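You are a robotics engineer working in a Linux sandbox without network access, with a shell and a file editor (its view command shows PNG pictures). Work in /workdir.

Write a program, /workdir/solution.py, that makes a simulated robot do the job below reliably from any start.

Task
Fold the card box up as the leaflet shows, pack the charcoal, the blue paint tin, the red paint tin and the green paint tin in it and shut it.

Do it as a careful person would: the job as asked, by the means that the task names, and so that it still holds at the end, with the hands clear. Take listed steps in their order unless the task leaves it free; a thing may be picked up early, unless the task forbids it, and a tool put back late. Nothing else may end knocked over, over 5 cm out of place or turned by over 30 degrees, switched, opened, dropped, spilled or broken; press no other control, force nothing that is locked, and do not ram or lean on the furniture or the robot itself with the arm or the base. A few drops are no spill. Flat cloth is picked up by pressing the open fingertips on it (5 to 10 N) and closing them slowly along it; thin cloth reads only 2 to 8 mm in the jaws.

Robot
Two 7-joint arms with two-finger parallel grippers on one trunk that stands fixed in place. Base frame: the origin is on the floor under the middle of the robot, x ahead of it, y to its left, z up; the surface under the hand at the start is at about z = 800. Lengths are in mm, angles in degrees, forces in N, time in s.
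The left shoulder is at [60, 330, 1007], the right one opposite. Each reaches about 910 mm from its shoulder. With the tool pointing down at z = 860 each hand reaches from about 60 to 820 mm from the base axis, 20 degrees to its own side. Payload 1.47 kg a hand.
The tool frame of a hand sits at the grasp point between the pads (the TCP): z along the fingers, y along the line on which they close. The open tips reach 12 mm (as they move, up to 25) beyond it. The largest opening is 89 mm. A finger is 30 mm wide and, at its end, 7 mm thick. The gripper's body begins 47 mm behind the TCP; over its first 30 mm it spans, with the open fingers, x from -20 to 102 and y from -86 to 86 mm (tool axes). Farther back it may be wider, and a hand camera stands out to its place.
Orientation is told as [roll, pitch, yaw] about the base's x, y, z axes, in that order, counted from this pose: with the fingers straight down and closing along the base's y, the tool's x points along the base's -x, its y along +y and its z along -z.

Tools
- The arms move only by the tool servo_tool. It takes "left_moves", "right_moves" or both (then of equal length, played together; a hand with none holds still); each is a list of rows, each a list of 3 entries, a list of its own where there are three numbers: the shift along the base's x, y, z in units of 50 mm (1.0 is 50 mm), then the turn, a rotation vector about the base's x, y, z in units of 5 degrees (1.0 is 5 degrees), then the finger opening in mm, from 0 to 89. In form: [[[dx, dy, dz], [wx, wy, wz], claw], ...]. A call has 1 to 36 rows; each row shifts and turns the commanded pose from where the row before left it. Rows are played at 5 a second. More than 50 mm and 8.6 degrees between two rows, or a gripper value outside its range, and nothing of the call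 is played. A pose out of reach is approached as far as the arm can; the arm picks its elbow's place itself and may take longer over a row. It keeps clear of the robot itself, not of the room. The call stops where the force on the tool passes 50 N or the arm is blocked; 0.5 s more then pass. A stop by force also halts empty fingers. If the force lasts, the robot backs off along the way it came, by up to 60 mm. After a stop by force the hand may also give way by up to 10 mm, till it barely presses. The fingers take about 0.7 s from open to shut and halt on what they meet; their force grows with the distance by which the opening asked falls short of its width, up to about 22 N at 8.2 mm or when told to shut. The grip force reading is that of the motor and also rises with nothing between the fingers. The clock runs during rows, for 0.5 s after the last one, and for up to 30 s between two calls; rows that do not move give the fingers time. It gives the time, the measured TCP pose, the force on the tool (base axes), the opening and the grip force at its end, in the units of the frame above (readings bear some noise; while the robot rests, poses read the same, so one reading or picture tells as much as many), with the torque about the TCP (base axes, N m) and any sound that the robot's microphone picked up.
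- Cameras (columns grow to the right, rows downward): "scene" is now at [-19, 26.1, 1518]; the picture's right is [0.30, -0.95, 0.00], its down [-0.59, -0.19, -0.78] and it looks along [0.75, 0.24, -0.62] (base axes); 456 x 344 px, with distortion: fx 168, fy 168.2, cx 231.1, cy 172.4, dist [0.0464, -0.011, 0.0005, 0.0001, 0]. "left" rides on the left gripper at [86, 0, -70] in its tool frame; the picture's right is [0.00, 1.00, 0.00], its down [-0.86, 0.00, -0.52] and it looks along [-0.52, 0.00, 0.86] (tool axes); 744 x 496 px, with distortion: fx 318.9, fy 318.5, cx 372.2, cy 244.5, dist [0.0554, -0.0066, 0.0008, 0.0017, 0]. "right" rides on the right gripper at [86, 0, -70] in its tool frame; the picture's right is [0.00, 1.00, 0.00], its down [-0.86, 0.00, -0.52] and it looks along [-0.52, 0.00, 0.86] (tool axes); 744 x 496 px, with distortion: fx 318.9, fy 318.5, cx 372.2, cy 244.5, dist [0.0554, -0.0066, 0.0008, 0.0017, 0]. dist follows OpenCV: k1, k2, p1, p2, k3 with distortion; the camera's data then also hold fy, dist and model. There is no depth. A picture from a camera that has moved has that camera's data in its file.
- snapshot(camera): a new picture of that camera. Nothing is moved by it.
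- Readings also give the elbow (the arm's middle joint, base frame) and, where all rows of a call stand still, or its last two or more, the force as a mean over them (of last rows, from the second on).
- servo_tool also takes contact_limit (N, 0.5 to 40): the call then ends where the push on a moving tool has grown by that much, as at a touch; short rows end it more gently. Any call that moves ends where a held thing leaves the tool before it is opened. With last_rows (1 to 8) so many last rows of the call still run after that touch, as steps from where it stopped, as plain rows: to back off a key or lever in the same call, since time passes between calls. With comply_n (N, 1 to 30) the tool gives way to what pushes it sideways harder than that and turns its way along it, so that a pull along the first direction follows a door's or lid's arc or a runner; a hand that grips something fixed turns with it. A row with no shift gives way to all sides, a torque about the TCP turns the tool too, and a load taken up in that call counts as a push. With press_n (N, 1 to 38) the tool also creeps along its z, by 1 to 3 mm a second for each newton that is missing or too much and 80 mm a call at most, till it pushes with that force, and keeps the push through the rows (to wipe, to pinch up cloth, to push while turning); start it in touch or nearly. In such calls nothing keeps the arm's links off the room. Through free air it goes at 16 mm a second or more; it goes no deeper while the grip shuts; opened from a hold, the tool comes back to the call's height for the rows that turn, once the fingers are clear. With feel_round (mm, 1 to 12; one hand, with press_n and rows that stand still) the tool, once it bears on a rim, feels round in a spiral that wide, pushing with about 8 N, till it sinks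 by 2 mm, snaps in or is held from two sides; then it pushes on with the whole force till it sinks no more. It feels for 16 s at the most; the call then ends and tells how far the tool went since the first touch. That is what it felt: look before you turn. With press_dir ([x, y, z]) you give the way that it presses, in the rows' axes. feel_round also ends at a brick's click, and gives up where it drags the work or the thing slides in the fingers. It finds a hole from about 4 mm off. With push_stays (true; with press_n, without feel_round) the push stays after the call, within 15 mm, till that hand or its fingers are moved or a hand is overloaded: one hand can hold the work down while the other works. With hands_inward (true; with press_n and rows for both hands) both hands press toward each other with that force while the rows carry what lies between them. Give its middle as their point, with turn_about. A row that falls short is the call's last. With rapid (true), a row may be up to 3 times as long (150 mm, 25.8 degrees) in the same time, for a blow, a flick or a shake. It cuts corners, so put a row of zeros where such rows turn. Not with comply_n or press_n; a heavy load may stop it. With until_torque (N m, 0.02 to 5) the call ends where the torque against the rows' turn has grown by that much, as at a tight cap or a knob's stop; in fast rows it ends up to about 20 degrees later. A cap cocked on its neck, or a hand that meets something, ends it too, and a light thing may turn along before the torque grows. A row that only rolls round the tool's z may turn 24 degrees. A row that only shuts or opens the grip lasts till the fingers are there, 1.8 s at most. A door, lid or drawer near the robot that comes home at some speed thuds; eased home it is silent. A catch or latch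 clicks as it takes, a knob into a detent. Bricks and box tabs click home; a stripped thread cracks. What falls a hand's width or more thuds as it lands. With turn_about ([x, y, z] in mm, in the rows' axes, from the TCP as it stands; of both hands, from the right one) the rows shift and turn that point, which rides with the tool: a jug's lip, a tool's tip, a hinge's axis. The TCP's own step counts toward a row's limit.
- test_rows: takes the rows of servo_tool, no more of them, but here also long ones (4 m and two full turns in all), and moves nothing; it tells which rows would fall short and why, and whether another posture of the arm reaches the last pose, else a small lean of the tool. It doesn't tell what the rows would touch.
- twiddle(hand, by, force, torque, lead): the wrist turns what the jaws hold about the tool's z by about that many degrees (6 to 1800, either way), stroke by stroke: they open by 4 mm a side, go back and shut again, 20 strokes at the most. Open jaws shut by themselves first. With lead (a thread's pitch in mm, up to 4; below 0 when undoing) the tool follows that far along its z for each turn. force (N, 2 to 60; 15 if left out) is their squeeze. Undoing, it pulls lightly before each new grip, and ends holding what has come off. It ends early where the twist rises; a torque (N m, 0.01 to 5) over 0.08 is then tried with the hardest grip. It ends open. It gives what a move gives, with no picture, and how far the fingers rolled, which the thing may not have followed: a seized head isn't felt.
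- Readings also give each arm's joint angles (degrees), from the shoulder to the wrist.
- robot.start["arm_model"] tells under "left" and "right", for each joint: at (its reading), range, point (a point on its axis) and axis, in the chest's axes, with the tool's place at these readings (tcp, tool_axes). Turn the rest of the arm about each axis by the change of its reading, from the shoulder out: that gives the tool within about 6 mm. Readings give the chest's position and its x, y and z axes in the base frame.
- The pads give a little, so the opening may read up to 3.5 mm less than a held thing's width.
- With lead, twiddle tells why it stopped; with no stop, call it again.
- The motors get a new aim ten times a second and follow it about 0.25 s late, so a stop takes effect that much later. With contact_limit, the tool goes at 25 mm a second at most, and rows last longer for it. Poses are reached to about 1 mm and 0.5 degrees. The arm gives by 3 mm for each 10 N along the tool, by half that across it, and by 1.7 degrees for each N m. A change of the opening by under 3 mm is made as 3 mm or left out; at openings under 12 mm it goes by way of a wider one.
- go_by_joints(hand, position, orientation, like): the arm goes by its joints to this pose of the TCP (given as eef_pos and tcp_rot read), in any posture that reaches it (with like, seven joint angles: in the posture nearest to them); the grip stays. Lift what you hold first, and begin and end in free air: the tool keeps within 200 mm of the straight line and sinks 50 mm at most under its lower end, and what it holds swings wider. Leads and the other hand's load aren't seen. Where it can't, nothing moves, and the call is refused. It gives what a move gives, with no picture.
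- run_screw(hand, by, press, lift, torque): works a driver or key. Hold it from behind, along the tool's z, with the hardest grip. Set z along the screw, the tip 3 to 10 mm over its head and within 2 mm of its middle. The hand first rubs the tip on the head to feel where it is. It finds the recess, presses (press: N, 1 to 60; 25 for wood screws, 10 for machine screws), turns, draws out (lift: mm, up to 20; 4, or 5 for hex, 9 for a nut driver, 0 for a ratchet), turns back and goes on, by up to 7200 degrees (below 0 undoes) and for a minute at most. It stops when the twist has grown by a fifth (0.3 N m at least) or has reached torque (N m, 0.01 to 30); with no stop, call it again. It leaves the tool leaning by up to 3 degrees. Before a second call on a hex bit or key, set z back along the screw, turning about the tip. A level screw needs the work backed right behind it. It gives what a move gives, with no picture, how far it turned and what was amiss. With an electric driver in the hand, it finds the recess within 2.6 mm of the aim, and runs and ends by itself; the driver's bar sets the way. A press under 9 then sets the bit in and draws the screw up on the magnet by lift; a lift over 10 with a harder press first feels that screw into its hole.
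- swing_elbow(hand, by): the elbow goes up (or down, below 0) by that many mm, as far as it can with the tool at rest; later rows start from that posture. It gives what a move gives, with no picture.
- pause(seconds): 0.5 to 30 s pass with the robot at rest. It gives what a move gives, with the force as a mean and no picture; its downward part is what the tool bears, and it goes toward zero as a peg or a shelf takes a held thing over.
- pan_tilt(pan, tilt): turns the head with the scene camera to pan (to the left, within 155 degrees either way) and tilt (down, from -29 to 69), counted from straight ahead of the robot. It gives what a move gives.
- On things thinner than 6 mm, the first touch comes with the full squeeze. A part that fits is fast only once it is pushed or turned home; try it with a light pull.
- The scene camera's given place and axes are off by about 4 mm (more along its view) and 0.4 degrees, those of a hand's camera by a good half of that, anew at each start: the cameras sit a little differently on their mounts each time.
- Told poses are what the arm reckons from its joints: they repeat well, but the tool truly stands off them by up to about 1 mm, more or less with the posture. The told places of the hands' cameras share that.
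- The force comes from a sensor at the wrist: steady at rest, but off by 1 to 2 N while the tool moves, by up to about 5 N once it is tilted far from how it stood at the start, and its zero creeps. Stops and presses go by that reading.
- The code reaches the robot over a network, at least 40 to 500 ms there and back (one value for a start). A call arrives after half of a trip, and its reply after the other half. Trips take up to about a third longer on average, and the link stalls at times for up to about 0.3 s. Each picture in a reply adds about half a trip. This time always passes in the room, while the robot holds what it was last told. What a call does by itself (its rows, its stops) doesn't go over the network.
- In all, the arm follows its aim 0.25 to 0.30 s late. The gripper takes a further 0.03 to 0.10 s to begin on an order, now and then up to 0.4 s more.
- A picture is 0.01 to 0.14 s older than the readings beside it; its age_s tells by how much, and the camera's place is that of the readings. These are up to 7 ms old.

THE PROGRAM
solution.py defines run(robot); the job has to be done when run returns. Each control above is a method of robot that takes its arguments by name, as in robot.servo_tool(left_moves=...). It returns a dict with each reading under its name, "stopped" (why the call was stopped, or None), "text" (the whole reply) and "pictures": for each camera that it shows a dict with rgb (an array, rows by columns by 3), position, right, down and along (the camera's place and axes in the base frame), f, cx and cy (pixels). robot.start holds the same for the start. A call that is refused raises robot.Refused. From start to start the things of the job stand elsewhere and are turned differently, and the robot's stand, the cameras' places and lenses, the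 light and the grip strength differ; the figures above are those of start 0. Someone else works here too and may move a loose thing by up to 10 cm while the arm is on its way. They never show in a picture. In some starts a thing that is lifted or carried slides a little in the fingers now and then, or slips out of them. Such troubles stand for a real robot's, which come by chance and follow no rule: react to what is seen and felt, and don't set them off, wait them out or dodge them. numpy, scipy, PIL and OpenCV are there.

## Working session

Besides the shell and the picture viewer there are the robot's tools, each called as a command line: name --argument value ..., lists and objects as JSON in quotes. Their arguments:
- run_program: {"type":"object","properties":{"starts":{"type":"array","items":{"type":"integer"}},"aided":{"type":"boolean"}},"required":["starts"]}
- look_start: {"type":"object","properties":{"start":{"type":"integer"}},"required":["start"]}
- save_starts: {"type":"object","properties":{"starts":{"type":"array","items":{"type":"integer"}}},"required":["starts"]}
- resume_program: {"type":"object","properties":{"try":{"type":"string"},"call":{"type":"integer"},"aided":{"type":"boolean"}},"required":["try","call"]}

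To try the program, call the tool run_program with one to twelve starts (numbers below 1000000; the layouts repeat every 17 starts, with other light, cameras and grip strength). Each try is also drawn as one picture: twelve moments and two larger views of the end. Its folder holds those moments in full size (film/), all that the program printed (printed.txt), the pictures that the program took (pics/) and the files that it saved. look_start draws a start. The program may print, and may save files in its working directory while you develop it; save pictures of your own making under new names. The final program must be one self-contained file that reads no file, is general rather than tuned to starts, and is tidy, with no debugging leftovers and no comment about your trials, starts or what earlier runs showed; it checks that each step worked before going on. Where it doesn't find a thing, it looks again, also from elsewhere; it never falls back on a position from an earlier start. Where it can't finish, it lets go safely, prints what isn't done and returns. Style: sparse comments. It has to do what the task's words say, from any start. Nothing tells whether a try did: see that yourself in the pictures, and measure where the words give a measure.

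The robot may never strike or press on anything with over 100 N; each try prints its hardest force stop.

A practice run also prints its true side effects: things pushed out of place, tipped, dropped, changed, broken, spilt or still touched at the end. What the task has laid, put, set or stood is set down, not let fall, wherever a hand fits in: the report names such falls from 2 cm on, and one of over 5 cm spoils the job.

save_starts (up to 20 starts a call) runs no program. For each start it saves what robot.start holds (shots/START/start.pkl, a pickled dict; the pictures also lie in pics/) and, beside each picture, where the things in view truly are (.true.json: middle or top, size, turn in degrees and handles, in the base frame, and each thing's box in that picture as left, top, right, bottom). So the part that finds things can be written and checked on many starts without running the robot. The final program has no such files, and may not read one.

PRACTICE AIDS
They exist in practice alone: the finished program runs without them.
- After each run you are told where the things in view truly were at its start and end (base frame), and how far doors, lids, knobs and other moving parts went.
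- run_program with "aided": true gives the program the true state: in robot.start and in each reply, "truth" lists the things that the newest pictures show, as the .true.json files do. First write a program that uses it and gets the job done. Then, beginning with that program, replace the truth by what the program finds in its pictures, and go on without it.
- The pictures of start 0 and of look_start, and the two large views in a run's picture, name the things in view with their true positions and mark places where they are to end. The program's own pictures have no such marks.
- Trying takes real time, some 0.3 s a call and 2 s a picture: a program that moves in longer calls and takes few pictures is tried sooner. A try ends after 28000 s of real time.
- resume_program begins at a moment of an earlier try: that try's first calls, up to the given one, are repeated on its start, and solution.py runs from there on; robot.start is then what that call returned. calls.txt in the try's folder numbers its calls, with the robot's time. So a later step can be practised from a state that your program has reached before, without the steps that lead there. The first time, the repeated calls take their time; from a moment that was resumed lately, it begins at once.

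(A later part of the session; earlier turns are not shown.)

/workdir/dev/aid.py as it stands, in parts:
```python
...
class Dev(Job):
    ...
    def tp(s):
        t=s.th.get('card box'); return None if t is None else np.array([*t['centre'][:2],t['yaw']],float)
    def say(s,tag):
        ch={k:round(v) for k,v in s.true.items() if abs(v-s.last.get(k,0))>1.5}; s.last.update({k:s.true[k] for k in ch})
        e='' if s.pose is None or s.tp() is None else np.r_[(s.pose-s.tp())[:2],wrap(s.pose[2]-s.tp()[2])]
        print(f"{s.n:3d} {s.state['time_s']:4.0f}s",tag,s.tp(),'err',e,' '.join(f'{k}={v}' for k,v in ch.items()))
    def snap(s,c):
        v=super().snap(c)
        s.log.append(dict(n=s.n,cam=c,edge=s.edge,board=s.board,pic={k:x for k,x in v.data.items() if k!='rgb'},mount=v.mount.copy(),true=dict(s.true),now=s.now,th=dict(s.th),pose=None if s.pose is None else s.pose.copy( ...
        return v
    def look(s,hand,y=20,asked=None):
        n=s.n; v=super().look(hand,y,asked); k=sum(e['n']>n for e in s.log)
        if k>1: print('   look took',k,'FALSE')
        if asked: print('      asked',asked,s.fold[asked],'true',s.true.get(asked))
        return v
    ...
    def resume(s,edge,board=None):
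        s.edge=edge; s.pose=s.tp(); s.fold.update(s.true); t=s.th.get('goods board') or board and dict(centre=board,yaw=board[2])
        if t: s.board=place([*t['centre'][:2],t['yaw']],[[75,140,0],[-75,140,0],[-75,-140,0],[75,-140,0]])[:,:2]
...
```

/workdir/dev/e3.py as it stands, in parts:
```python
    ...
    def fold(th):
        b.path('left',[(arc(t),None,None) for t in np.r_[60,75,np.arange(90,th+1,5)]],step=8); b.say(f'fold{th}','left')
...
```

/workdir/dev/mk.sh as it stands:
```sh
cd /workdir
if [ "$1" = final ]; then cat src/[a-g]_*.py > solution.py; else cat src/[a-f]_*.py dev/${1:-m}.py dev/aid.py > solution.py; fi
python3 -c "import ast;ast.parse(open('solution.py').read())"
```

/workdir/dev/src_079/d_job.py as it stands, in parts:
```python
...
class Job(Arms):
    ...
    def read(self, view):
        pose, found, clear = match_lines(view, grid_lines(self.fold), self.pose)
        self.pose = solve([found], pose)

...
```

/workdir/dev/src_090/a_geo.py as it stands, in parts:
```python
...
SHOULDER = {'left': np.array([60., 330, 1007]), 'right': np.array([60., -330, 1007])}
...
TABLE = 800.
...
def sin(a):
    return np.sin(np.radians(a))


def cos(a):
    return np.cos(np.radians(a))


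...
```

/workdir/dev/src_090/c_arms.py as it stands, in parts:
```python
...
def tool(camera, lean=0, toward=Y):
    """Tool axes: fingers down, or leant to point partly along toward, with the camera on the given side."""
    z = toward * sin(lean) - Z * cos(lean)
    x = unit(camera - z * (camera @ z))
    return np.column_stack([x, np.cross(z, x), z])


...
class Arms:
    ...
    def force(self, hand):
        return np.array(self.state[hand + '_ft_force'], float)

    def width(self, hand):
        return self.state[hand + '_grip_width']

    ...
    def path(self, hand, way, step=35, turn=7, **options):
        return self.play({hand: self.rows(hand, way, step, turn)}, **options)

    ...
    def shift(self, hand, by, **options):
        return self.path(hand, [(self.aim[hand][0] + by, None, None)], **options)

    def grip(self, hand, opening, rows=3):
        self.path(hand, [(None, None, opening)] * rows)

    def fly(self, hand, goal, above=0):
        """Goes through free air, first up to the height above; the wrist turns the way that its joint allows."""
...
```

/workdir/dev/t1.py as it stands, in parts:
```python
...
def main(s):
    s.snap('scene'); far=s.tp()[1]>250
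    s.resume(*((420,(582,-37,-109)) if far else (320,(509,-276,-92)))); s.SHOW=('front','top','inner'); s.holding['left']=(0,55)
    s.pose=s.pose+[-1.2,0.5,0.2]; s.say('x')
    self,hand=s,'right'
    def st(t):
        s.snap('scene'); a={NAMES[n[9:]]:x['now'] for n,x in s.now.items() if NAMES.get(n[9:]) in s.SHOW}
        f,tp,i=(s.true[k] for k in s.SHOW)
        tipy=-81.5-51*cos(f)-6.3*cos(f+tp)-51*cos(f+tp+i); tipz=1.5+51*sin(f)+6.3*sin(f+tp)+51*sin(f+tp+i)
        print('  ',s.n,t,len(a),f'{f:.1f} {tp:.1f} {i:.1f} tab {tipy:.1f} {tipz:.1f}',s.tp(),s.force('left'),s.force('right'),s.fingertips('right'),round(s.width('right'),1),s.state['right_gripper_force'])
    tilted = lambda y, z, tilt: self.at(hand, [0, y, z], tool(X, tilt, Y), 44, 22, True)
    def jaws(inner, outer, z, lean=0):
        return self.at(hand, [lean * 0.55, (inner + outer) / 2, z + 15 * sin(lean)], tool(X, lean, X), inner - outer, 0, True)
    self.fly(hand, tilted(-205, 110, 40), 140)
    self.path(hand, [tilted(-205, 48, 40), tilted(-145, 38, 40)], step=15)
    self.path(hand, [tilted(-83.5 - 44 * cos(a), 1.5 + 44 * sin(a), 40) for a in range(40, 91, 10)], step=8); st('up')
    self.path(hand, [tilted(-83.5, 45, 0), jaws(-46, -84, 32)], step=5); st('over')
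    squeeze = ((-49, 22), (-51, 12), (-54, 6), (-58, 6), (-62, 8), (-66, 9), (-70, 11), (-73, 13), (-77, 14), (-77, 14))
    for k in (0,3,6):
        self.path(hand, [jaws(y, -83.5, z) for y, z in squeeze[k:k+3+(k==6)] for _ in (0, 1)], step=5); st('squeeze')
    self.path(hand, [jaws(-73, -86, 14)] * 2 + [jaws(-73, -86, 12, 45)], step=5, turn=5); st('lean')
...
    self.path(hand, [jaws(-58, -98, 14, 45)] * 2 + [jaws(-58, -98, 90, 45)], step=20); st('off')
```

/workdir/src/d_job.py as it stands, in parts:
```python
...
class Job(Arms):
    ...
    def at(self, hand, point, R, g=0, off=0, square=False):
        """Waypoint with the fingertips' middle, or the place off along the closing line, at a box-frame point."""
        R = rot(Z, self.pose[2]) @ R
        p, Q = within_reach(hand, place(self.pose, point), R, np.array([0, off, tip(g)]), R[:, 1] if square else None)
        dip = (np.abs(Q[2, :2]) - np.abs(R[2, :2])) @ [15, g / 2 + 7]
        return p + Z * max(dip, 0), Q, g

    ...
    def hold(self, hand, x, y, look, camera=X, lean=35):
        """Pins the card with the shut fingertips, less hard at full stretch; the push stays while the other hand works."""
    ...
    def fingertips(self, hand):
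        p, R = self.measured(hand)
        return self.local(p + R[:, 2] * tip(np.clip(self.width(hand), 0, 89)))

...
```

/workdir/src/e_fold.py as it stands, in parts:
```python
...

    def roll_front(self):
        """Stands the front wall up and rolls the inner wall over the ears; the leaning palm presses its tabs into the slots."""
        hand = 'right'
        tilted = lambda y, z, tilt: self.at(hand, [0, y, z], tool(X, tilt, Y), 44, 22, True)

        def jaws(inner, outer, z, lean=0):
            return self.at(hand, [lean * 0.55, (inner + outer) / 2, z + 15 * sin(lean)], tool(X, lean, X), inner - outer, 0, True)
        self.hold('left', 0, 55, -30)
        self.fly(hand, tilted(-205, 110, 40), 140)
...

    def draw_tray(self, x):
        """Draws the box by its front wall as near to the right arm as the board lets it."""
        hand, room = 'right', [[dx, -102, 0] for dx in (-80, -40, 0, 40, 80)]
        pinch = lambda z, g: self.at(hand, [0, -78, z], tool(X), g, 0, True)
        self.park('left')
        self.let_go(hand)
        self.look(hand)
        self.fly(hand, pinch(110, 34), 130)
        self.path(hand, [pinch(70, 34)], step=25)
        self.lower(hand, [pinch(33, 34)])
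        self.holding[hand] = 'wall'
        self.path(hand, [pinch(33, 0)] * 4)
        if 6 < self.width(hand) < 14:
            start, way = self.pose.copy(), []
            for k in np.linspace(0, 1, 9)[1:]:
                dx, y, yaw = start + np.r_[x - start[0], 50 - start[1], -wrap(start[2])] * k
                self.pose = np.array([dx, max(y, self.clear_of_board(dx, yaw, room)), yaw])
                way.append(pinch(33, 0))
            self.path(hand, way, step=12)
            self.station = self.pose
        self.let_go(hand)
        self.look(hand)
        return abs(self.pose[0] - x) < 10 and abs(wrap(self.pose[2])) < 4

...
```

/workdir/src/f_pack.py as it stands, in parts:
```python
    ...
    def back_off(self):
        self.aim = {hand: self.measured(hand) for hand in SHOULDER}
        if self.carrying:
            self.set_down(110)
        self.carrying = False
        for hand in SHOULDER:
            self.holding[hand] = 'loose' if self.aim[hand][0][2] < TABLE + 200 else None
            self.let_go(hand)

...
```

resume_program --try "104_start118" --call 262 --aided true

```text
start 118: the program ran to its end; ended at 731 s after 49 calls; force stops 0; side effects: paint parcel is still touched; picture: runs/107_start118/film.png
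truly, at the start (base frame, mm): card box middle [609.0, 304.0, 801.0], turned -41.0 degrees; charcoal middle [487.0, -5.0, 819.0], turned -106.0 degrees; card box inside top [610.0, 305.0, 803.0], turned -41.0 degrees; blue paint tin middle [688.0, -36.0, 819.0], turned -119.0 degrees; red paint tin middle [607.0, -82.0, 819.0], turned -104.0 degrees; green paint tin middle [570.0, 4.0, 819.0], turned -89.0 degrees; goods board middle [582.0, -37.0, 804.0], turned -109.0 degrees; card box left front ear middle [450.0, 300.0, 801.0], turned to -0.0 degrees (shut 90.0, open 0.0); card box inner wall middle [501.0, 180.0, 801.0], turned to -0.0 degrees (shut 90.0, open 0.0); card box wall top middle [519.0, 201.0, 801.0], turned to -0.0 degrees (shut 90.0, open 0.0); card box left side middle [520.0, 381.0, 801.0], turned to 0.0 degrees (shut 90.0, open 0.0); card box front wall middle [538.0, 223.0, 801.0], turned to -0.0 degrees (shut 90.0, open 0.0); card box right front ear middle [627.0, 146.0, 801.0], turned to -0.0 degrees (shut 90.0, open 0.0); rinsing jar middle [770.0, -320.0, 850.0], turned 90.0 degrees; card box left back ear middle [590.0, 461.0, 801.0], turned to 0.0 degrees (shut 90.0, open 0.0)
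truly, at the end (base frame, mm): card box middle [529.0, 294.0, 801.0], turned -4.0 degrees; charcoal middle [487.0, -5.0, 819.0], turned -106.0 degrees; card box inside top [529.0, 295.0, 803.0], turned -4.0 degrees; blue paint tin middle [688.0, -36.0, 819.0], turned -119.0 degrees; red paint tin middle [607.0, -82.0, 819.0], turned -104.0 degrees; green paint tin middle [570.0, 4.0, 819.0], turned -89.0 degrees; card box back wall middle [536.0, 401.0, 801.0], turned to 0.0 degrees (shut 90.0, open 0.0); card box inner wall middle [523.0, 205.0, 855.0], turned to 72.0 degrees (shut 90.0, open 0.0); card box right back ear middle [598.0, 369.0, 828.0], turned to 86.9 degrees (shut 90.0, open 0.0); card box left back ear middle [471.0, 377.0, 827.0], turned to 87.4 degrees (shut 90.0, open 0.0); card box wall top middle [522.0, 181.0, 845.0], turned to 40.1 degrees (shut 90.0, open 0.0); card box front wall middle [523.0, 196.0, 822.0], turned to 52.1 degrees (shut 90.0, open 0.0); card box right front ear middle [587.0, 209.0, 828.0], turned to 85.7 degrees (shut 90.0, open 0.0); card box left front ear middle [462.0, 218.0, 827.0], turned to 87.6 degrees (shut 90.0, open 0.0); card box right side middle [621.0, 288.0, 827.0], turned to 87.8 degrees (shut 90.0, open 0.0); card box left side middle [438.0, 299.0, 827.0], turned to 90.1 degrees (shut 90.0, open 0.0)
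truly, parts that move: card box left front ear turns from 90 (shut) to 0 (open) degrees: -0 at the start, -54.2 to 148 on the way, 87.6 at the end; card box inner wall turns from 90 (shut) to 0 (open) degrees: -0 at the start, -0 to 121.5 on the way, 72 at the end; card box wall top turns from 90 (shut) to 0 (open) degrees: -0 at the start, -0 to 69.9 on the way, 40.1 at the end; card box left side turns from 90 (shut) to 0 (open) degrees: 0 at the start, 0 to 153.4 on the way, 90.1 at the end; card box front wall turns from 90 (shut) to 0 (open) degrees: -0 at the start, -0.1 to 90.7 on the way, 52.1 at the end; card box right front ear turns from 90 (shut) to 0 (open) degrees: -0 at the start, -28.9 to 144.3 on the way, 85.7 at the end; card box left back ear turns from 90 (shut) to 0 (open) degrees: 0 at the start, -54.1 to 147.7 on the way, 87.4 at the end; card box back wall turns from 90 (shut) to 0 (open) degrees: -0 at the start, -0 to 0.9 on the way, 0 at the end
```

```bash
cd /workdir; cat runs/107_start118/trace.txt | cut -c1-200
```

```text
  1  674s x [529. 295.  -4.] err [-1.2  0.5  0.2] ear++=87 ear-+=87 side+=88 side-=90 ear--=88 ear+-=86 inner=71 front=51
   5 up 3 87.4 33.3 71.0 tab -30.7 47.5 [529. 295.  -4.] [-1.2  2.6 33.4] [-0.7 -2.2 -1.3] [  1.  -67.7  59.5] 44.4 0.8
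   7 over 3 88.6 40.7 90.2 tab -39.4 24.9 [529. 295.  -4.] [-0.9  2.9 32.3] [ 0.  -0.5  2.1] [ -0.  -65.5  35.7] 37.2 1.0
   9 squeeze 3 88.8 46.9 106.8 tab -54.5 11.7 [529. 295.  -4.] [-1.3  2.2 33.1] [0.2 1.3 0.3] [ -0.4 -69.2   7.7] 29.6 1.0
   11 squeeze 3 90.1 49.8 119.7 tab -67.4 6.4 [529. 295.  -4.] [-1.5  2.3 33. ] [ 1.   1.2 -0.8] [  0.8 -75.2  10.2] 16.8 1.8
   13 squeeze 3 90.5 58.9 120.5 tab -75.5 4.7 [529. 294.  -4.] [-1.9  1.7 33.7] [ 2.9  4.9 -5. ] [ -0.2 -79.1  13.4] 9.2 10.2
   15 lean 3 90.5 53.4 121.5 tab -71.9 5.4 [529. 294.  -4.] [-1.1  1.  33.1] [-0.2  3.   0.8] [ 24.1 -78.9  24. ] 13.2 1.3
   17 z7 3 90.4 54.4 120.8 tab -72.1 5.3 [529. 294.  -4.] [-1.3  1.  33.1] [0.1 1.9 3.8] [ 25.5 -79.   20.7] 13.2 1.1
   19 z4 3 90.4 54.9 120.5 tab -72.2 5.2 [529. 294.  -4.] [-1.5  0.9 33. ] [0.6 2.2 6.1] [ 25.4 -78.9  19.8] 13.2 1.2
   21 z1 3 90.4 55.3 119.8 tab -71.9 5.2 [529. 294.  -4.] [-1.2  1.  33. ] [-0.2  0.8  9.3] [ 25.2 -78.7  18.8] 12.8 0.3
   23 z-2 3 90.5 56.8 118.0 tab -71.6 5.1 [529. 294.  -4.] [-0.9  1.  32.8] [-1.2 -0.6 12.1] [ 25.2 -78.3  18.4] 12.8 0.8
   25 z-5 3 90.5 59.1 115.4 tab -71.2 4.9 [529. 294.  -4.] [-0.7  1.  32.2] [-2.6 -1.6 16.1] [ 25. -78.  18.] 13.2 1.1
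   27 z-8 3 90.5 61.4 112.9 tab -70.9 4.7 [529. 294.  -4.] [-0.5  1.2 32.2] [-3.6 -3.  18.7] [ 25.  -77.9  17.7] 13.6 2.1
   29 z-11 3 90.5 66.6 107.5 tab -70.5 4.2 [529. 294.  -4.] [-0.4  1.1 32. ] [-4.8 -4.5 22.5] [ 25.5 -77.6  17.4] 14.0 3.1
   31 d-1 3 90.1 69.2 105.4 tab -70.8 3.9 [529. 294.  -4.] [-0.6  1.2 32.3] [-2.8 -1.7 20.8] [ 25.5 -77.9  17. ] 13.6 2.7
   33 d-2 3 90.0 69.5 105.1 tab -70.8 3.9 [529. 294.  -4.] [-0.5  1.  32.3] [-2.5 -1.4 20.6] [ 25.5 -77.9  17. ] 13.6 1.7
   35 d-3 3 89.8 69.8 104.8 tab -70.8 3.9 [529. 294.  -4.] [-0.4  1.  32.1] [-2.4 -0.4 20.2] [ 25.5 -78.   17. ] 13.6 1.6
   37 d-1 3 89.8 69.9 104.8 tab -70.9 3.9 [529. 294.  -4.] [-0.5  1.2 32.2] [-2.6 -1.6 20.6] [ 25.5 -78.   16.9] 13.6 2.2
   39 d1 3 90.1 69.6 105.1 tab -70.9 3.9 [529. 294.  -4.] [-0.3  1.1 31.8] [-4.9 -6.  22.1] [ 25.5 -77.9  16.9] 13.6 2.1
   41 d2 3 90.5 69.0 105.6 tab -70.8 3.9 [529. 294.  -4.] [ 0.   1.2 31.6] [-7.2 -9.  23.3] [ 25.6 -77.5  16.9] 13.6 2.8
   43 d0 3 90.3 69.2 105.4 tab -70.8 3.9 [529. 294.  -4.] [-0.4  1.2 31.9] [-4.8 -4.8 22. ] [ 25.6 -77.6  16.9] 13.6 2.7
   45 pinch 3 89.9 69.5 109.0 tab -74.3 3.7 [529. 294.  -4.] [ 0.   1.4 31.5] [-6.7 -8.  23.9] [ 25.6 -79.4  16.6] 10.4 27.7
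   47 open 3 90.5 69.9 102.8 tab -69.1 4.0 [529. 294.  -4.] [-0.4  1.  31.9] [-2.7 -5.1 21.3] [ 26.2 -77.3  16.2] 17.2 0.1
   49 off 3 52.1 40.1 72.0 tab -63.5 61.9 [529. 294.  -4.] [-1.2  1.  33.1] [1.1 0.2 0.4] [ 25.  -79.6  99.6] 40.4 0.2
```

```bash
cd /workdir && python3 - <<'E'
s=open('dev/t1.py').read()
a=s.index("    self.path(hand, [jaws(-73, -86, 14)] * 2")
s=s[:a]+'''    self.path(hand, [jaws(-73, -86, 14)] * 2 + [jaws(-73, -86, 12, 45)], step=5, turn=5); st('lean')
    self.path(hand, [jaws(-76, -83, 12, 45)] * 4); st('pinch')
    for z in (9, 6, 3, 0, -3, -6, -9, -12, -15):
        self.path(hand, [jaws(-76, -83, z, 45)], step=2); st(f'z{z}')
        if self.force(hand)[2] > 28 or s.true['top']>78: break
    self.path(hand, [jaws(-73, -86, z, 45)] * 3); st('open')
    self.path(hand, [jaws(-58, -98, 14, 45)] * 2 + [jaws(-58, -98, 90, 45)], step=20); st('off')
'''
open('dev/t1.py','w').write(s)
E
sh dev/mk.sh t1
```

```text
(no output)
```

resume_program --try "104_start118" --call 262 --aided true

```text
start 118: the program ran to its end; ended at 726 s after 41 calls; force stops 0; side effects: paint parcel is still touched; picture: runs/108_start118/film.png
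truly, at the start (base frame, mm): card box middle [609.0, 304.0, 801.0], turned -41.0 degrees; charcoal middle [487.0, -5.0, 819.0], turned -106.0 degrees; card box inside top [610.0, 305.0, 803.0], turned -41.0 degrees; blue paint tin middle [688.0, -36.0, 819.0], turned -119.0 degrees; red paint tin middle [607.0, -82.0, 819.0], turned -104.0 degrees; green paint tin middle [570.0, 4.0, 819.0], turned -89.0 degrees; goods board middle [582.0, -37.0, 804.0], turned -109.0 degrees; card box left front ear middle [450.0, 300.0, 801.0], turned to -0.0 degrees (shut 90.0, open 0.0); card box inner wall middle [501.0, 180.0, 801.0], turned to -0.0 degrees (shut 90.0, open 0.0); card box wall top middle [519.0, 201.0, 801.0], turned to -0.0 degrees (shut 90.0, open 0.0); card box left side middle [520.0, 381.0, 801.0], turned to 0.0 degrees (shut 90.0, open 0.0); card box front wall middle [538.0, 223.0, 801.0], turned to -0.0 degrees (shut 90.0, open 0.0); card box right front ear middle [627.0, 146.0, 801.0], turned to -0.0 degrees (shut 90.0, open 0.0); rinsing jar middle [770.0, -320.0, 850.0], turned 90.0 degrees; card box left back ear middle [590.0, 461.0, 801.0], turned to 0.0 degrees (shut 90.0, open 0.0)
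truly, at the end (base frame, mm): card box middle [529.0, 294.0, 801.0], turned -4.0 degrees; charcoal middle [487.0, -5.0, 819.0], turned -106.0 degrees; card box inside top [529.0, 295.0, 803.0], turned -4.0 degrees; blue paint tin middle [688.0, -36.0, 819.0], turned -119.0 degrees; green paint tin middle [570.0, 4.0, 819.0], turned -89.0 degrees; card box back wall middle [536.0, 401.0, 802.0], turned to 0.0 degrees (shut 90.0, open 0.0); card box right back ear middle [597.0, 369.0, 828.0], turned to 86.9 degrees (shut 90.0, open 0.0); card box wall top middle [524.0, 215.0, 853.0], turned to 80.5 degrees (shut 90.0, open 0.0); card box left back ear middle [471.0, 377.0, 827.0], turned to 87.4 degrees (shut 90.0, open 0.0); card box inner wall middle [524.0, 219.0, 829.0], turned to 98.6 degrees (shut 90.0, open 0.0); card box front wall middle [524.0, 212.0, 827.0], turned to 89.5 degrees (shut 90.0, open 0.0); card box right front ear middle [587.0, 211.0, 828.0], turned to 89.6 degrees (shut 90.0, open 0.0); card box left front ear middle [462.0, 219.0, 827.0], turned to 89.6 degrees (shut 90.0, open 0.0); card box right side middle [621.0, 288.0, 827.0], turned to 88.9 degrees (shut 90.0, open 0.0); card box left side middle [438.0, 299.0, 827.0], turned to 90.2 degrees (shut 90.0, open 0.0); card box lid middle [542.0, 503.0, 802.0], turned to -0.0 degrees (shut 90.0, open 0.0)
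truly, parts that move: card box left front ear turns from 90 (shut) to 0 (open) degrees: -0 at the start, -0 to 90.8 on the way, 89.6 at the end; card box inner wall turns from 90 (shut) to 0 (open) degrees: -0 at the start, -0 to 121.4 on the way, 98.6 at the end; card box wall top turns from 90 (shut) to 0 (open) degrees: -0 at the start, -0 to 80.5 on the way, 80.5 at the end; card box left side turns from 90 (shut) to 0 (open) degrees: 0 at the start, 0 to 90.2 on the way, 90.2 at the end; card box front wall turns from 90 (shut) to 0 (open) degrees: -0 at the start, -0 to 90.5 on the way, 89.5 at the end; card box right front ear turns from 90 (shut) to 0 (open) degrees: -0 at the start, -0 to 90.1 on the way, 89.6 at the end; card box left back ear turns from 90 (shut) to 0 (open) degrees: 0 at the start, 0 to 87.4 on the way, 87.4 at the end; card box back wall turns from 90 (shut) to 0 (open) degrees: 0 at the start, 0 to 1 on the way, 0 at the end
   STOPPED: stopped in row 10 (right hand): the held thing left the tool; the commanded pose is now the measur   STOPPED: stopped in row 6 (right hand): the held thing left the tool; the commanded pose is now the measure
```

```bash
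cd /workdir; cat $(ls -d runs/*_start118 | tail -1)/trace.txt | cut -c1-200
```

```text
  1  674s x [529. 295.  -4.] err [-1.2  0.5  0.2] ear++=87 ear-+=87 side+=88 side-=90 ear--=88 ear+-=86 inner=71 front=51
   5 up 3 86.9 33.3 71.0 tab -31.1 48.0 [529. 295.  -4.] [-1.2  2.6 33. ] [-1.7 -2.6  0. ] [  0.8 -68.2  59.5] 44.4 0.6
   7 over 3 88.5 41.0 90.6 tab -39.8 24.5 [529. 295.  -4.] [-2.   2.8 33.8] [ 1.7 -0.5  1.5] [  0.8 -65.7  34.8] 37.2 1.2
   STOPPED: stopped in row 10 (right hand): the held thing left the tool; the commanded pose is now the measured
   10 squeeze 3 88.8 45.7 106.8 tab -53.7 12.2 [529. 295.  -4.] [-1.4  2.5 32.8] [-1.9 -1.  -0.7] [ -0.2 -68.5   7.8] 30.4 1.6
   STOPPED: stopped in row 6 (right hand): the held thing left the tool; the commanded pose is now the measured 
   13 squeeze 3 90.1 48.9 119.5 tab -66.5 6.7 [529. 295.  -4.] [-1.4  2.1 33.2] [ 1.   0.4 -1.3] [  0.1 -74.7   9.9] 17.6 2.4
   15 squeeze 3 90.5 58.8 120.5 tab -75.5 4.7 [529. 294.  -4.] [-1.8  1.7 33.9] [ 2.7  5.  -5.4] [ -0.7 -79.   13.3] 9.2 9.3
   17 lean 3 90.4 53.2 121.4 tab -71.6 5.4 [529. 294.  -4.] [-1.5  1.2 33.1] [0.1 3.1 0.4] [ 23.7 -78.8  23.3] 13.2 1.3
   19 pinch 3 90.5 58.4 120.4 tab -75.0 4.8 [529. 294.  -4.] [-1.3  0.9 33.1] [-1.4  1.5  1.5] [ 24.1 -79.6  22.4] 9.6 7.6
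   21 z9 3 90.5 59.4 119.7 tab -75.2 4.7 [529. 294.  -4.] [-0.9  1.  32.8] [-2.3 -0.6  5.1] [ 24.2 -79.7  22.3] 9.6 7.3
   23 z6 3 90.5 60.0 119.4 tab -75.5 4.6 [529. 294.  -4.] [-0.5  1.1 32.5] [-3.3 -2.3  8.1] [ 24.4 -79.7  21.9] 9.6 6.3
   25 z3 3 90.5 60.3 119.2 tab -75.6 4.6 [529. 294.  -4.] [-0.7  1.  32.4] [-2.7 -1.5  9.4] [ 25.1 -79.8  20.5] 9.6 6.3
   27 z0 3 90.5 60.5 119.0 tab -75.5 4.6 [529. 294.  -4.] [-0.5  1.  32.4] [-3.5 -2.8 12.8] [ 25.6 -79.6  19.6] 9.6 6.4
   29 z-3 3 90.5 60.6 118.9 tab -75.5 4.5 [529. 294.  -4.] [-0.5  1.  31.9] [-5.  -4.7 16.2] [ 25.7 -79.6  19.1] 9.6 6.0
   31 z-6 3 90.5 60.8 118.7 tab -75.5 4.5 [529. 294.  -4.] [-0.2  1.3 31.8] [-6.1 -7.4 19.3] [ 25.8 -79.8  18.7] 9.6 7.0
   33 z-9 3 90.5 61.0 118.5 tab -75.5 4.5 [529. 294.  -4.] [-0.1  1.2 31.6] [-5.5 -7.7 22.6] [ 25.9 -79.8  18.3] 9.6 6.8
   35 z-12 3 90.4 62.5 117.0 tab -75.4 4.4 [529. 294.  -4.] [ 0.1  1.2 31.5] [-6.6 -8.1 26.2] [ 25.8 -79.5  18.1] 9.6 7.2
   37 z-15 3 90.0 70.5 109.5 tab -75.6 3.6 [529. 294.  -4.] [ 0.2  1.5 31.4] [-7.2 -9.  28.4] [ 26.  -79.6  17.3] 9.6 7.4
   !! 38 heard: click, click
   39 open 3 90.5 79.7 99.4 tab -74.5 2.6 [529. 294.  -4.] [ 0.   1.3 31.5] [-4.7 -7.  24.8] [ 25.9 -77.6  14.9] 13.2 1.0
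   41 off 3 89.5 80.5 98.6 tab -74.5 2.6 [529. 294.  -4.] [-1.2  1.1 33. ] [1.4 0.2 0.4] [ 24.  -78.9  99.4] 40.0 0.2
```

```bash
cd /workdir && cp -r src dev/src_108 && python3 - <<'E'
s=open('src/e_fold.py').read()
a=s.index("    def roll_front(self):"); b=s.index("    def draw_tray(self, x):")
new='''    def astride(self, inner, outer, z, lean=0):
        """Waypoint of the right hand with its pads on either side of the front wall."""
        return self.at('right', [lean * 0.55, (inner + outer) / 2, z + 15 * sin(lean)], tool(X, lean, X), inner - outer, 0, True)

    def press_tabs(self):
        """A light pinch keeps the tabs over their slots while the leaning palm presses on the wall top. True at their clicks."""
        hand, jaws = 'right', self.astride
        self.path(hand, [jaws(-72, -85, 14)] * 2 + [jaws(-72, -85, 12, 45)], step=5, turn=5)
        for push in (25, 29, 33):
            self.path(hand, [jaws(-75.5, -83.5, 12, 45)] * 4)
            for z in range(3, -22, -3):
                self.path(hand, [jaws(-75.5, -83.5, z, 45)], step=2)
                if self.force(hand)[2] > push:
                    break
            self.path(hand, [jaws(-73, -86, z, 45)] * 6 + [jaws(-73, -86, 12, 45)], step=6)
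            if self.sounds.count('click') >= 2:
                return True
        return False

    def front_stands(self):
        """Feels outside the front wall, where it would lean if its tabs had not caught."""
        outside = lambda z: self.astride(-104, -104, z)
        self.path('right', [outside(100), outside(80)], step=20)
        rest = self.force('right')
        self.path('right', [outside(32)], step=8)
        free = np.linalg.norm(self.force('right') - rest) < 2
        self.path('right', [outside(100)], step=20)
        return free

    def roll_front(self):
        """Stands the front wall up and rolls the inner wall over the ears into its slots."""
        hand, jaws = 'right', self.astride
        tilted = lambda y, z, tilt: self.at(hand, [0, y, z], tool(X, tilt, Y), 44, 22, True)
        squeeze = ((-49, 22), (-51, 12), (-54, 6), (-58, 6), (-62, 8), (-66, 9), (-70, 11), (-73, 13), (-77, 14), (-77, 14))
        self.hold('left', 0, 55, -30)
        self.fly(hand, tilted(-205, 110, 40), 140)
        self.path(hand, [tilted(-205, 48, 40), tilted(-145, 38, 40)], step=15)
        self.path(hand, [tilted(-83.5 - 44 * cos(a), 1.5 + 44 * sin(a), 40) for a in range(40, 91, 10)], step=8)
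        self.fold.update(front=50, top=38, inner=68)
        try:
            self.path(hand, [tilted(-83.5, 45, 0), jaws(-46, -84, 32)], step=5)
            self.path(hand, [jaws(y, -83.5, z) for y, z in squeeze for _ in (0, 1)], step=5)
            latched = self.press_tabs()
        finally:
            self.grip(hand, 56)
        self.shift(hand, Z * 90, step=20)
        latched = latched or self.front_stands()
        if latched:
            self.fold.update({'front': 90, 'top': 83, 'inner': 96, 'side+': 90, 'side-': 90, 'ear+-': 90, 'ear--': 90})
        self.look(hand, -30)
        return latched

'''
open('src/e_fold.py','w').write(s[:a]+new+s[b:])
s=open('src/f_pack.py').read()
old='''        for hand in SHOULDER:
            self.holding[hand] = 'loose' if self.aim[hand][0][2] < TABLE + 200 else None
'''
new='''        for hand in sorted(SHOULDER, key=lambda h: bool(self.holding[h])):
            self.holding[hand] = 'loose' if self.aim[hand][0][2] < TABLE + 200 else None
'''
assert old in s
open('src/f_pack.py','w').write(s.replace(old,new))
E
cat > dev/t1.py <<'E'
TRACE=['roll_front','press_tabs','front_stands']
def main(s):
    s.snap('scene'); far=s.tp()[1]>250
    s.resume(*((420,(582,-37,-109)) if far else (320,(509,-276,-92)))); s.SHOW=('front','top','inner'); s.holding['left']=(0,55)
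    s.pose=s.pose+[-1.2,0.5,0.2]; s.say('x')
    path=s.path
    def traced_path(hand,way,*a,**k):
        r=path(hand,way,*a,**k)
        print('  ',s.n,s.force('left'),s.force('right'),s.fingertips('right'),round(s.width('right'),1),s.state['right_gripper_force'])
        return r
    s.path=traced_path
    s.fly('right',s.astride(-104,-104,110),130)
    print(s.front_stands()); s.st('tested')
    s.roll_front()
    s.fly('right',s.astride(-104,-104,110),130)
    print(s.front_stands()); s.st('tested')
E
sh dev/mk.sh t1
```

```text
(no output)
```

resume_program --try "104_start118" --call 262 --aided true

```text
start 118: the program ran to its end; ended at 731 s after 30 calls; force stops 0; side effects: paint parcel is still touched; picture: runs/109_start118/film.png
truly, at the start (base frame, mm): card box middle [609.0, 304.0, 801.0], turned -41.0 degrees; charcoal middle [487.0, -5.0, 819.0], turned -106.0 degrees; card box inside top [610.0, 305.0, 803.0], turned -41.0 degrees; blue paint tin middle [688.0, -36.0, 819.0], turned -119.0 degrees; red paint tin middle [607.0, -82.0, 819.0], turned -104.0 degrees; green paint tin middle [570.0, 4.0, 819.0], turned -89.0 degrees; goods board middle [582.0, -37.0, 804.0], turned -109.0 degrees; card box left front ear middle [450.0, 300.0, 801.0], turned to -0.0 degrees (shut 90.0, open 0.0); card box inner wall middle [501.0, 180.0, 801.0], turned to -0.0 degrees (shut 90.0, open 0.0); card box wall top middle [519.0, 201.0, 801.0], turned to -0.0 degrees (shut 90.0, open 0.0); card box left side middle [520.0, 381.0, 801.0], turned to 0.0 degrees (shut 90.0, open 0.0); card box front wall middle [538.0, 223.0, 801.0], turned to -0.0 degrees (shut 90.0, open 0.0); card box right front ear middle [627.0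, 146.0, 801.0], turned to -0.0 degrees (shut 90.0, open 0.0); rinsing jar middle [770.0, -320.0, 850.0], turned 90.0 degrees; card box left back ear middle [590.0, 461.0, 801.0], turned to 0.0 degrees (shut 90.0, open 0.0)
truly, at the end (base frame, mm): card box middle [529.0, 294.0, 801.0], turned -4.0 degrees; charcoal middle [487.0, -5.0, 819.0], turned -106.0 degrees; card box inside top [529.0, 296.0, 803.0], turned -4.0 degrees; blue paint tin middle [688.0, -36.0, 819.0], turned -119.0 degrees; red paint tin middle [607.0, -82.0, 819.0], turned -104.0 degrees; green paint tin middle [570.0, 4.0, 819.0], turned -89.0 degrees; card box back wall middle [536.0, 401.0, 802.0], turned to 0.4 degrees (shut 90.0, open 0.0); card box right back ear middle [597.0, 370.0, 827.0], turned to 86.9 degrees (shut 90.0, open 0.0); card box left back ear middle [471.0, 378.0, 827.0], turned to 87.4 degrees (shut 90.0, open 0.0); card box wall top middle [524.0, 216.0, 853.0], turned to 82.9 degrees (shut 90.0, open 0.0); card box front wall middle [524.0, 213.0, 827.0], turned to 89.5 degrees (shut 90.0, open 0.0); card box inner wall middle [524.0, 220.0, 828.0], turned to 96.3 degrees (shut 90.0, open 0.0); card box right side middle [621.0, 288.0, 827.0], turned to 88.9 degrees (shut 90.0, open 0.0); card box left front ear middle [462.0, 220.0, 827.0], turned to 89.6 degrees (shut 90.0, open 0.0); card box left side middle [438.0, 300.0, 827.0], turned to 90.4 degrees (shut 90.0, open 0.0); card box right front ear middle [586.0, 212.0, 828.0], turned to 89.6 degrees (shut 90.0, open 0.0)
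truly, parts that move: card box left front ear turns from 90 (shut) to 0 (open) degrees: -0 at the start, -0 to 90 on the way, 89.6 at the end; card box inner wall turns from 90 (shut) to 0 (open) degrees: -0 at the start, -0 to 121.3 on the way, 96.3 at the end; card box wall top turns from 90 (shut) to 0 (open) degrees: -0 at the start, -0 to 82.9 on the way, 82.9 at the end; card box left side turns from 90 (shut) to 0 (open) degrees: 0 at the start, 0 to 90.4 on the way, 90.4 at the end; card box front wall turns from 90 (shut) to 0 (open) degrees: -0 at the start, -0 to 90.5 on the way, 89.5 at the end; card box right front ear turns from 90 (shut) to 0 (open) degrees: -0 at the start, -0 to 90 on the way, 89.6 at the end; card box left back ear turns from 90 (shut) to 0 (open) degrees: 0 at the start, 0 to 87.4 on the way, 87.4 at the end; card box back wall turns from 90 (shut) to 0 (open) degrees: 0 at the start, 0 to 1.3 on the way, 0.4 at the end
  5  682s front_stands  FALSE [529. 295.  -4.] err [-1.2  0.5  0.2] front=48 top=33
```

```bash
cd /workdir; cat $(ls -d runs/*_start118 | tail -1)/trace.txt | cut -c1-160
```

```text
  1  674s x [529. 295.  -4.] err [-1.2  0.5  0.2] ear++=87 ear-+=87 side+=88 side-=90 ear--=88 ear+-=86 inner=71 front=51
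   2 [-2.3  2.9 33.9] [ 1.   0.2 -0.7] [   0.8 -104.5  110.2] 0.0 22.8
   3 [-1.   3.2 32.6] [ 0.2 -0.1  0.1] [   0.6 -103.8   80.7] 0.0 22.6
   4 [ 0.3  3.3 31.3] [-6.8 -8.4 23.2] [   0.9 -103.    50. ] 0.0 21.9
   5 [-1.2  2.8 32.8] [ 0.5 -0.3  0.2] [   0.  -104.   100.6] 0.0 23.0
  5  682s front_stands  FALSE [529. 295.  -4.] err [-1.2  0.5  0.2] front=48 top=33
False
   tested inner=71 top=33 front=48 [529. 295.  -4.] [-1.2  2.8 32.8] [ 0.5 -0.3  0.2] [   0.  -104.   100.6] 0.0
   7 [-1.3  2.8 32.7] [-0.8 -0.3 -0.8] [   0.8 -188.5  123.1] 44.0 0.1
   8 [-1.   2.4 32.9] [-1.1 -0.3 -0.5] [   0.5 -128.2   51.4] 44.0 0.1
   9 [-1.2  2.4 33.5] [-0.4 -3.1  0.6] [  1.3 -67.3  59.4] 44.4 1.2
   10 [-1.2  2.5 33. ] [-0.2 -1.1  2.1] [  0.  -65.1  34.8] 37.6 1.1
   11 [-1.9  1.9 34.1] [ 2.3  5.1 -2.9] [ -0.1 -78.9  12. ] 9.6 8.8
   12 [-1.3  1.9 33. ] [0.1 2.7 0.9] [ 24.7 -77.9  22.2] 13.6 1.1
   13 [-1.3  1.8 33. ] [1.2 3.7 0.4] [ 24.9 -79.2  21.5] 10.0 5.9
   14 [-0.8  1.9 32.1] [-2.2 -0.4  9.8] [ 25.6 -79.   20.4] 9.6 5.5
   15 [-0.4  1.8 31.9] [-3.2 -2.7 12.8] [ 25.8 -79.   19.1] 9.6 6.2
   16 [-0.2  1.9 31.6] [-5.  -4.5 16.5] [ 25.8 -79.   18.6] 9.6 5.3
   17 [-0.1  2.  31.6] [-6.3 -6.1 20. ] [ 25.7 -78.8  18.2] 9.6 5.6
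   18 [ 0.1  1.8 31.3] [-7.1 -7.2 22.7] [ 26.  -78.8  17.6] 10.0 6.2
   19 [ 0.1  1.9 31.3] [-7.7 -8.  24.7] [ 25.9 -79.   16.3] 10.0 6.9
   !! 20 heard: click, click
   20 [ 0.3  2.3 30.8] [-7.3 -8.5 27.9] [ 26.  -79.   15.9] 9.6 6.7
   21 [-1.3  1.6 33. ] [ 1.4 -0.1  0.4] [ 25.7 -79.9  21.7] 13.2 0.1
 21  716s press_tabs  [529. 294.  -4.] err [-1.2  1.5  0.2] ear--=90 ear+-=90 inner=96 front=90 top=83
   22 [-1.1  1.6 32.9] [1.6 0.1 0.6] [ 22.8 -79.6  23.6] 56.4 0.0
   23 [-1.   1.7 32.3] [1.3 0.3 0.3] [ 23.1 -80.  113.8] 56.4 0.1
   24 [-1.4  1.7 32.9] [-0.2  0.  -0.1] [-21.1 -75.7 229.1] 56.4 0.1
 25  722s roll_front  [529. 294.  -4.] err [-2.1  0.4  0.6] 
   26 [-1.4  1.7 32.9] [ 0.6  0.1 -0.7] [   0.9 -104.3  109.3] 0.0 22.7
   27 [-1.2  1.5 32.9] [0.4 0.  0. ] [   0.1 -104.2   79.7] 0.0 22.8
   28 [-1.1  1.7 32.6] [ 0.2 -0.2  0.4] [   1.2 -104.3   30. ] 0.0 22.3
   29 [ 0.   1.6 31.7] [ 0.1 -0.2 -0.3] [   0.1 -104.4   98.7] 0.0 23.4
 29  730s front_stands  [529. 294.  -4.] err [-2.1  0.4  0.6] 
True
   tested top=83 front=90 inner=96 [529. 294.  -4.] [ 0.   1.6 31.7] [ 0.1 -0.2 -0.3] [   0.1 -104.4   98.7] 0.0
```

```bash
cd /workdir && python3 - <<'E'
s=open('src/e_fold.py').read()
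old='''        rest = self.force('right')
        self.path('right', [outside(32)], step=8)
        free = np.linalg.norm(self.force('right') - rest) < 2
        self.path('right', [outside(100)], step=20)
        return free
'''
new='''        touched = self.path('right', [outside(32)], step=8, contact_limit=6)
        self.path('right', [outside(100)], step=20)
        return not touched
'''
assert old in s
open('src/e_fold.py','w').write(s.replace(old,new))
print([(n,n%17) for n in (204,208,217,220,205,207,209,210,212,214,215,219)])
E
sh dev/mk.sh final; python3 -m pyflakes solution.py 2>/dev/null; wc -l solution.py
```

```text
[(204, 0), (208, 4), (217, 13), (220, 16), (205, 1), (207, 3), (209, 5), (210, 6), (212, 8), (214, 10), (215, 11), (219, 15)]
1348 solution.py
```

run_program --starts '[204,208,217,220,205,207,209,210,212,214,215,219]'

```text
start 204: the program ran to its end; ended at 1285 s after 536 calls; force stops 0; side effects: none; picture: runs/110_start204/film.png
truly, at the start (base frame, mm): card box middle [488.0, 347.0, 801.0], turned -11.0 degrees; charcoal middle [700.0, -52.0, 819.0], turned 57.0 degrees; card box inside top [488.0, 348.0, 803.0], turned -11.0 degrees; blue paint tin middle [518.0, 38.0, 819.0], turned 44.0 degrees; red paint tin middle [610.0, 58.0, 819.0], turned 59.0 degrees; green paint tin middle [618.0, -36.0, 819.0], turned 74.0 degrees; card box left side middle [373.0, 369.0, 801.0], turned to 0.0 degrees (shut 90.0, open 0.0); card box left front ear middle [352.0, 264.0, 801.0], turned to -0.0 degrees (shut 90.0, open 0.0); card box front wall middle [467.0, 241.0, 801.0], turned to -0.0 degrees (shut 90.0, open 0.0); card box left back ear middle [394.0, 474.0, 801.0], turned to 0.0 degrees (shut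 90.0, open 0.0); card box wall top middle [462.0, 213.0, 801.0], turned to -0.0 degrees (shut 90.0, open 0.0); card box inner wall middle [456.0, 185.0, 801.0], turned to -0.0 degrees (shut 90.0, open 0.0); card box back wall middle [509.0, 452.0, 801.0], turned to -0.0 degrees (shut 90.0, open 0.0); card box right side middle [603.0, 324.0, 801.0], turned to 0.0 degrees (shut 90.0, open 0.0); card box right front ear middle [582.0, 219.0, 801.0], turned to -0.0 degrees (shut 90.0, open 0.0); card box left lid wing middle [424.0, 576.0, 801.0], turned to 0.0 degrees (shut 90.0, open 0.0)
truly, at the end (base frame, mm): card box middle [471.0, 261.0, 801.0], turned 0.0 degrees; card box inside top [471.0, 262.0, 803.0], turned 0.0 degrees; card box lid middle [471.0, 268.0, 850.0], turned to 94.0 degrees (shut 90.0, open 0.0); card box wall top middle [471.0, 182.0, 853.0], turned to 76.3 degrees (shut 90.0, open 0.0); card box right lid wing middle [556.0, 265.0, 831.0], turned to 94.6 degrees (shut 90.0, open 0.0); card box inner wall middle [471.0, 186.0, 829.0], turned to 102.7 degrees (shut 90.0, open 0.0); card box lid flap middle [471.0, 191.0, 827.0], turned to 85.8 degrees (shut 90.0, open 0.0); card box front wall middle [471.0, 179.0, 827.0], turned to 89.6 degrees (shut 90.0, open 0.0); card box right side middle [562.0, 261.0, 827.0], turned to 90.1 degrees (shut 90.0, open 0.0); card box back wall middle [471.0, 343.0, 827.0], turned to 87.6 degrees (shut 90.0, open 0.0); card box left lid wing middle [383.0, 265.0, 830.0], turned to 89.5 degrees (shut 90.0, open 0.0); card box right front ear middle [533.0, 182.0, 827.0], turned to 89.6 degrees (shut 90.0, open 0.0); card box right back ear middle [534.0, 339.0, 827.0], turned to 89.5 degrees (shut 90.0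, open 0.0); card box left side middle [379.0, 261.0, 827.0], turned to 89.6 degrees (shut 90.0, open 0.0); tube tray middle [410.0, -500.0, 815.0], turned 90.0 degrees; rinsing jar middle [670.0, -320.0, 850.0], turned 90.0 degrees
truly, parts that move: card box left side turns from 90 (shut) to 0 (open) degrees: 0 at the start, 0 to 152.7 on the way, 89.6 at the end; card box left front ear turns from 90 (shut) to 0 (open) degrees: -0 at the start, -51.6 to 148.9 on the way, 89.6 at the end; card box front wall turns from 90 (shut) to 0 (open) degrees: -0 at the start, -0.1 to 90.6 on the way, 89.6 at the end; card box left back ear turns from 90 (shut) to 0 (open) degrees: 0 at the start, -51.5 to 148 on the way, 89.5 at the end; card box wall top turns from 90 (shut) to 0 (open) degrees: -0 at the start, -1.1 to 80 on the way, 76.3 at the end; card box inner wall turns from 90 (shut) to 0 (open) degrees: -0 at the start, -0.2 to 120.4 on the way, 102.7 at the end; card box back wall turns from 90 (shut) to 0 (open) degrees: -0 at the start, -0 to 90.5 on the way, 87.6 at the end; card box right side turns from 90 (shut) to 0 (open) degrees: 0 at the start, 0 to 150.1 on the way, 90.1 at the end
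fold up the sides: not right yet
roll the inner wall into its slots: not right yet
The box is folded, packed and shut.

start 208: the program ran to its end; ended at 1080 s after 438 calls; force stops 0; side effects: none; picture: runs/110_start208/film.png
truly, at the start (base frame, mm): card box middle [537.0, 149.0, 801.0], turned 8.0 degrees; charcoal middle [409.0, -273.0, 819.0], turned -89.0 degrees; card box inside top [536.0, 151.0, 803.0], turned 8.0 degrees; blue paint tin middle [610.0, -244.0, 819.0], turned -102.0 degrees; red paint tin middle [546.0, -312.0, 819.0], turned -87.0 degrees; green paint tin middle [486.0, -240.0, 819.0], turned -72.0 degrees; goods board middle [509.0, -276.0, 804.0], turned -92.0 degrees; card box left side middle [421.0, 133.0, 801.0], turned to 0.0 degrees (shut 90.0, open 0.0); card box left front ear middle [436.0, 27.0, 801.0], turned to -0.0 degrees (shut 90.0, open 0.0); card box left back ear middle [406.0, 239.0, 801.0], turned to 0.0 degrees (shut 90.0, open 0.0); card box front wall middle [552.0, 43.0, 801.0], turned to -0.0 degrees (shut 90.0, open 0.0); card box wall top middle [556.0, 15.0, 801.0], turned to -0.0 degrees (shut 90.0, open 0.0); card box inner wall middle [560.0, -14.0, 801.0], turned to -0.0 degrees (shut 90.0, open 0.0); card box back wall middle [522.0, 256.0, 801.0], turned to -0.0 degrees (shut 90.0, open 0.0); card box left lid wing middle [402.0, 345.0, 801.0], turned to 0.0 degrees (shut 90.0, open 0.0); card box right front ear middle [668.0, 59.0, 801.0], turned to -0.0 degrees (shut 90.0, open 0.0)
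truly, at the end (base frame, mm): card box middle [471.0, 52.0, 801.0], turned 0.0 degrees; card box inside top [471.0, 54.0, 803.0], turned 0.0 degrees; card box lid middle [471.0, 59.0, 850.0], turned to 94.2 degrees (shut 90.0, open 0.0); card box wall top middle [472.0, -27.0, 853.0], turned to 81.4 degrees (shut 90.0, open 0.0); card box right lid wing middle [556.0, 57.0, 830.0], turned to 95.7 degrees (shut 90.0, open 0.0); card box inner wall middle [471.0, -23.0, 828.0], turned to 97.7 degrees (shut 90.0, open 0.0); card box lid flap middle [471.0, -18.0, 826.0], turned to 85.6 degrees (shut 90.0, open 0.0); card box front wall middle [472.0, -30.0, 827.0], turned to 89.5 degrees (shut 90.0, open 0.0); card box right side middle [563.0, 52.0, 827.0], turned to 89.7 degrees (shut 90.0, open 0.0); card box back wall middle [471.0, 135.0, 827.0], turned to 87.6 degrees (shut 90.0, open 0.0); card box left lid wing middle [384.0, 56.0, 830.0], turned to 89.8 degrees (shut 90.0, open 0.0); card box right front ear middle [534.0, -26.0, 827.0], turned to 89.6 degrees (shut 90.0, open 0.0); card box right back ear middle [534.0, 131.0, 827.0], turned to 89.5 degrees (shut 90.0, open 0.0); card box left side middle [379.0, 51.0, 827.0], turned to 89.6 degrees (shut 90.0, open 0.0); goods board middle [509.0, -276.0, 804.0], turned -92.0 degrees; tube tray middle [410.0, -650.0, 815.0], turned 90.0 degrees
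truly, parts that move: card box left side turns from 90 (shut) to 0 (open) degrees: 0 at the start, 0 to 153.3 on the way, 89.6 at the end; card box left front ear turns from 90 (shut) to 0 (open) degrees: -0 at the start, -53.6 to 147.3 on the way, 89.6 at the end; card box left back ear turns from 90 (shut) to 0 (open) degrees: 0 at the start, -53.6 to 148.7 on the way, 89.5 at the end; card box front wall turns from 90 (shut) to 0 (open) degrees: -0 at the start, -0.1 to 90.5 on the way, 89.5 at the end; card box wall top turns from 90 (shut) to 0 (open) degrees: -0 at the start, -0.9 to 84 on the way, 81.4 at the end; card box inner wall turns from 90 (shut) to 0 (open) degrees: -0 at the start, -0 to 110.1 on the way, 97.7 at the end; card box back wall turns from 90 (shut) to 0 (open) degrees: -0 at the start, -0 to 90.5 on the way, 87.6 at the end; card box left lid wing turns from 90 (shut) to 0 (open) degrees: 0 at the start, 0 to 162.8 on the way, 89.8 at the end
The box is folded, packed and shut.

start 217: the program ran to its end; ended at 1136 s after 434 calls; force stops 0; side effects: none; picture: runs/110_start217/film.png
truly, at the start (base frame, mm): card box middle [584.0, 289.0, 801.0], turned 13.0 degrees; charcoal middle [689.0, 17.0, 819.0], turned 164.0 degrees; card box inside top [584.0, 291.0, 803.0], turned 13.0 degrees; blue paint tin middle [656.0, -183.0, 819.0], turned 151.0 degrees; red paint tin middle [610.0, -102.0, 819.0], turned 166.0 degrees; green paint tin middle [697.0, -66.0, 819.0], turned -179.0 degrees; card box left side middle [470.0, 262.0, 801.0], turned to 0.0 degrees (shut 90.0, open 0.0); card box left front ear middle [496.0, 157.0, 801.0], turned to -0.0 degrees (shut 90.0, open 0.0); card box left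 back ear middle [446.0, 365.0, 801.0], turned to 0.0 degrees (shut 90.0, open 0.0); card box front wall middle [609.0, 185.0, 801.0], turned to -0.0 degrees (shut 90.0, open 0.0); card box wall top middle [616.0, 156.0, 801.0], turned to -0.0 degrees (shut 90.0, open 0.0); card box inner wall middle [623.0, 129.0, 801.0], turned to -0.0 degrees (shut 90.0, open 0.0); card box back wall middle [559.0, 393.0, 801.0], turned to -0.0 degrees (shut 90.0, open 0.0); card box left lid wing middle [431.0, 471.0, 801.0], turned to 0.0 degrees (shut 90.0, open 0.0); card box right side middle [698.0, 316.0, 801.0], turned to 0.0 degrees (shut 90.0, open 0.0); card box lid middle [536.0, 492.0, 801.0], turned to 0.0 degrees (shut 90.0, open 0.0)
truly, at the end (base frame, mm): card box middle [532.0, 184.0, 801.0], turned 0.0 degrees; card box lid middle [532.0, 191.0, 851.0], turned to 93.2 degrees (shut 90.0, open 0.0); card box wall top middle [532.0, 106.0, 853.0], turned to 81.9 degrees (shut 90.0, open 0.0); card box lid flap middle [532.0, 114.0, 829.0], turned to 86.6 degrees (shut 90.0, open 0.0); card box right lid wing middle [619.0, 188.0, 832.0], turned to 90.8 degrees (shut 90.0, open 0.0); card box inner wall middle [532.0, 110.0, 828.0], turned to 97.2 degrees (shut 90.0, open 0.0); card box front wall middle [532.0, 102.0, 827.0], turned to 89.5 degrees (shut 90.0, open 0.0); card box right side middle [624.0, 184.0, 827.0], turned to 90.2 degrees (shut 90.0, open 0.0); card box back wall middle [532.0, 267.0, 827.0], turned to 87.6 degrees (shut 90.0, open 0.0); card box left lid wing middle [445.0, 189.0, 832.0], turned to 90.5 degrees (shut 90.0, open 0.0); card box right front ear middle [594.0, 106.0, 827.0], turned to 89.6 degrees (shut 90.0, open 0.0);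 card box right back ear middle [595.0, 263.0, 827.0], turned to 89.5 degrees (shut 90.0, open 0.0); card box left side middle [440.0, 184.0, 827.0], turned to 89.5 degrees (shut 90.0, open 0.0); tube tray middle [510.0, -500.0, 815.0], turned 90.0 degrees; goods board middle [656.0, -77.0, 804.0], turned 161.0 degrees; paint tube middle [606.0, -543.0, 812.0], turned 84.0 degrees
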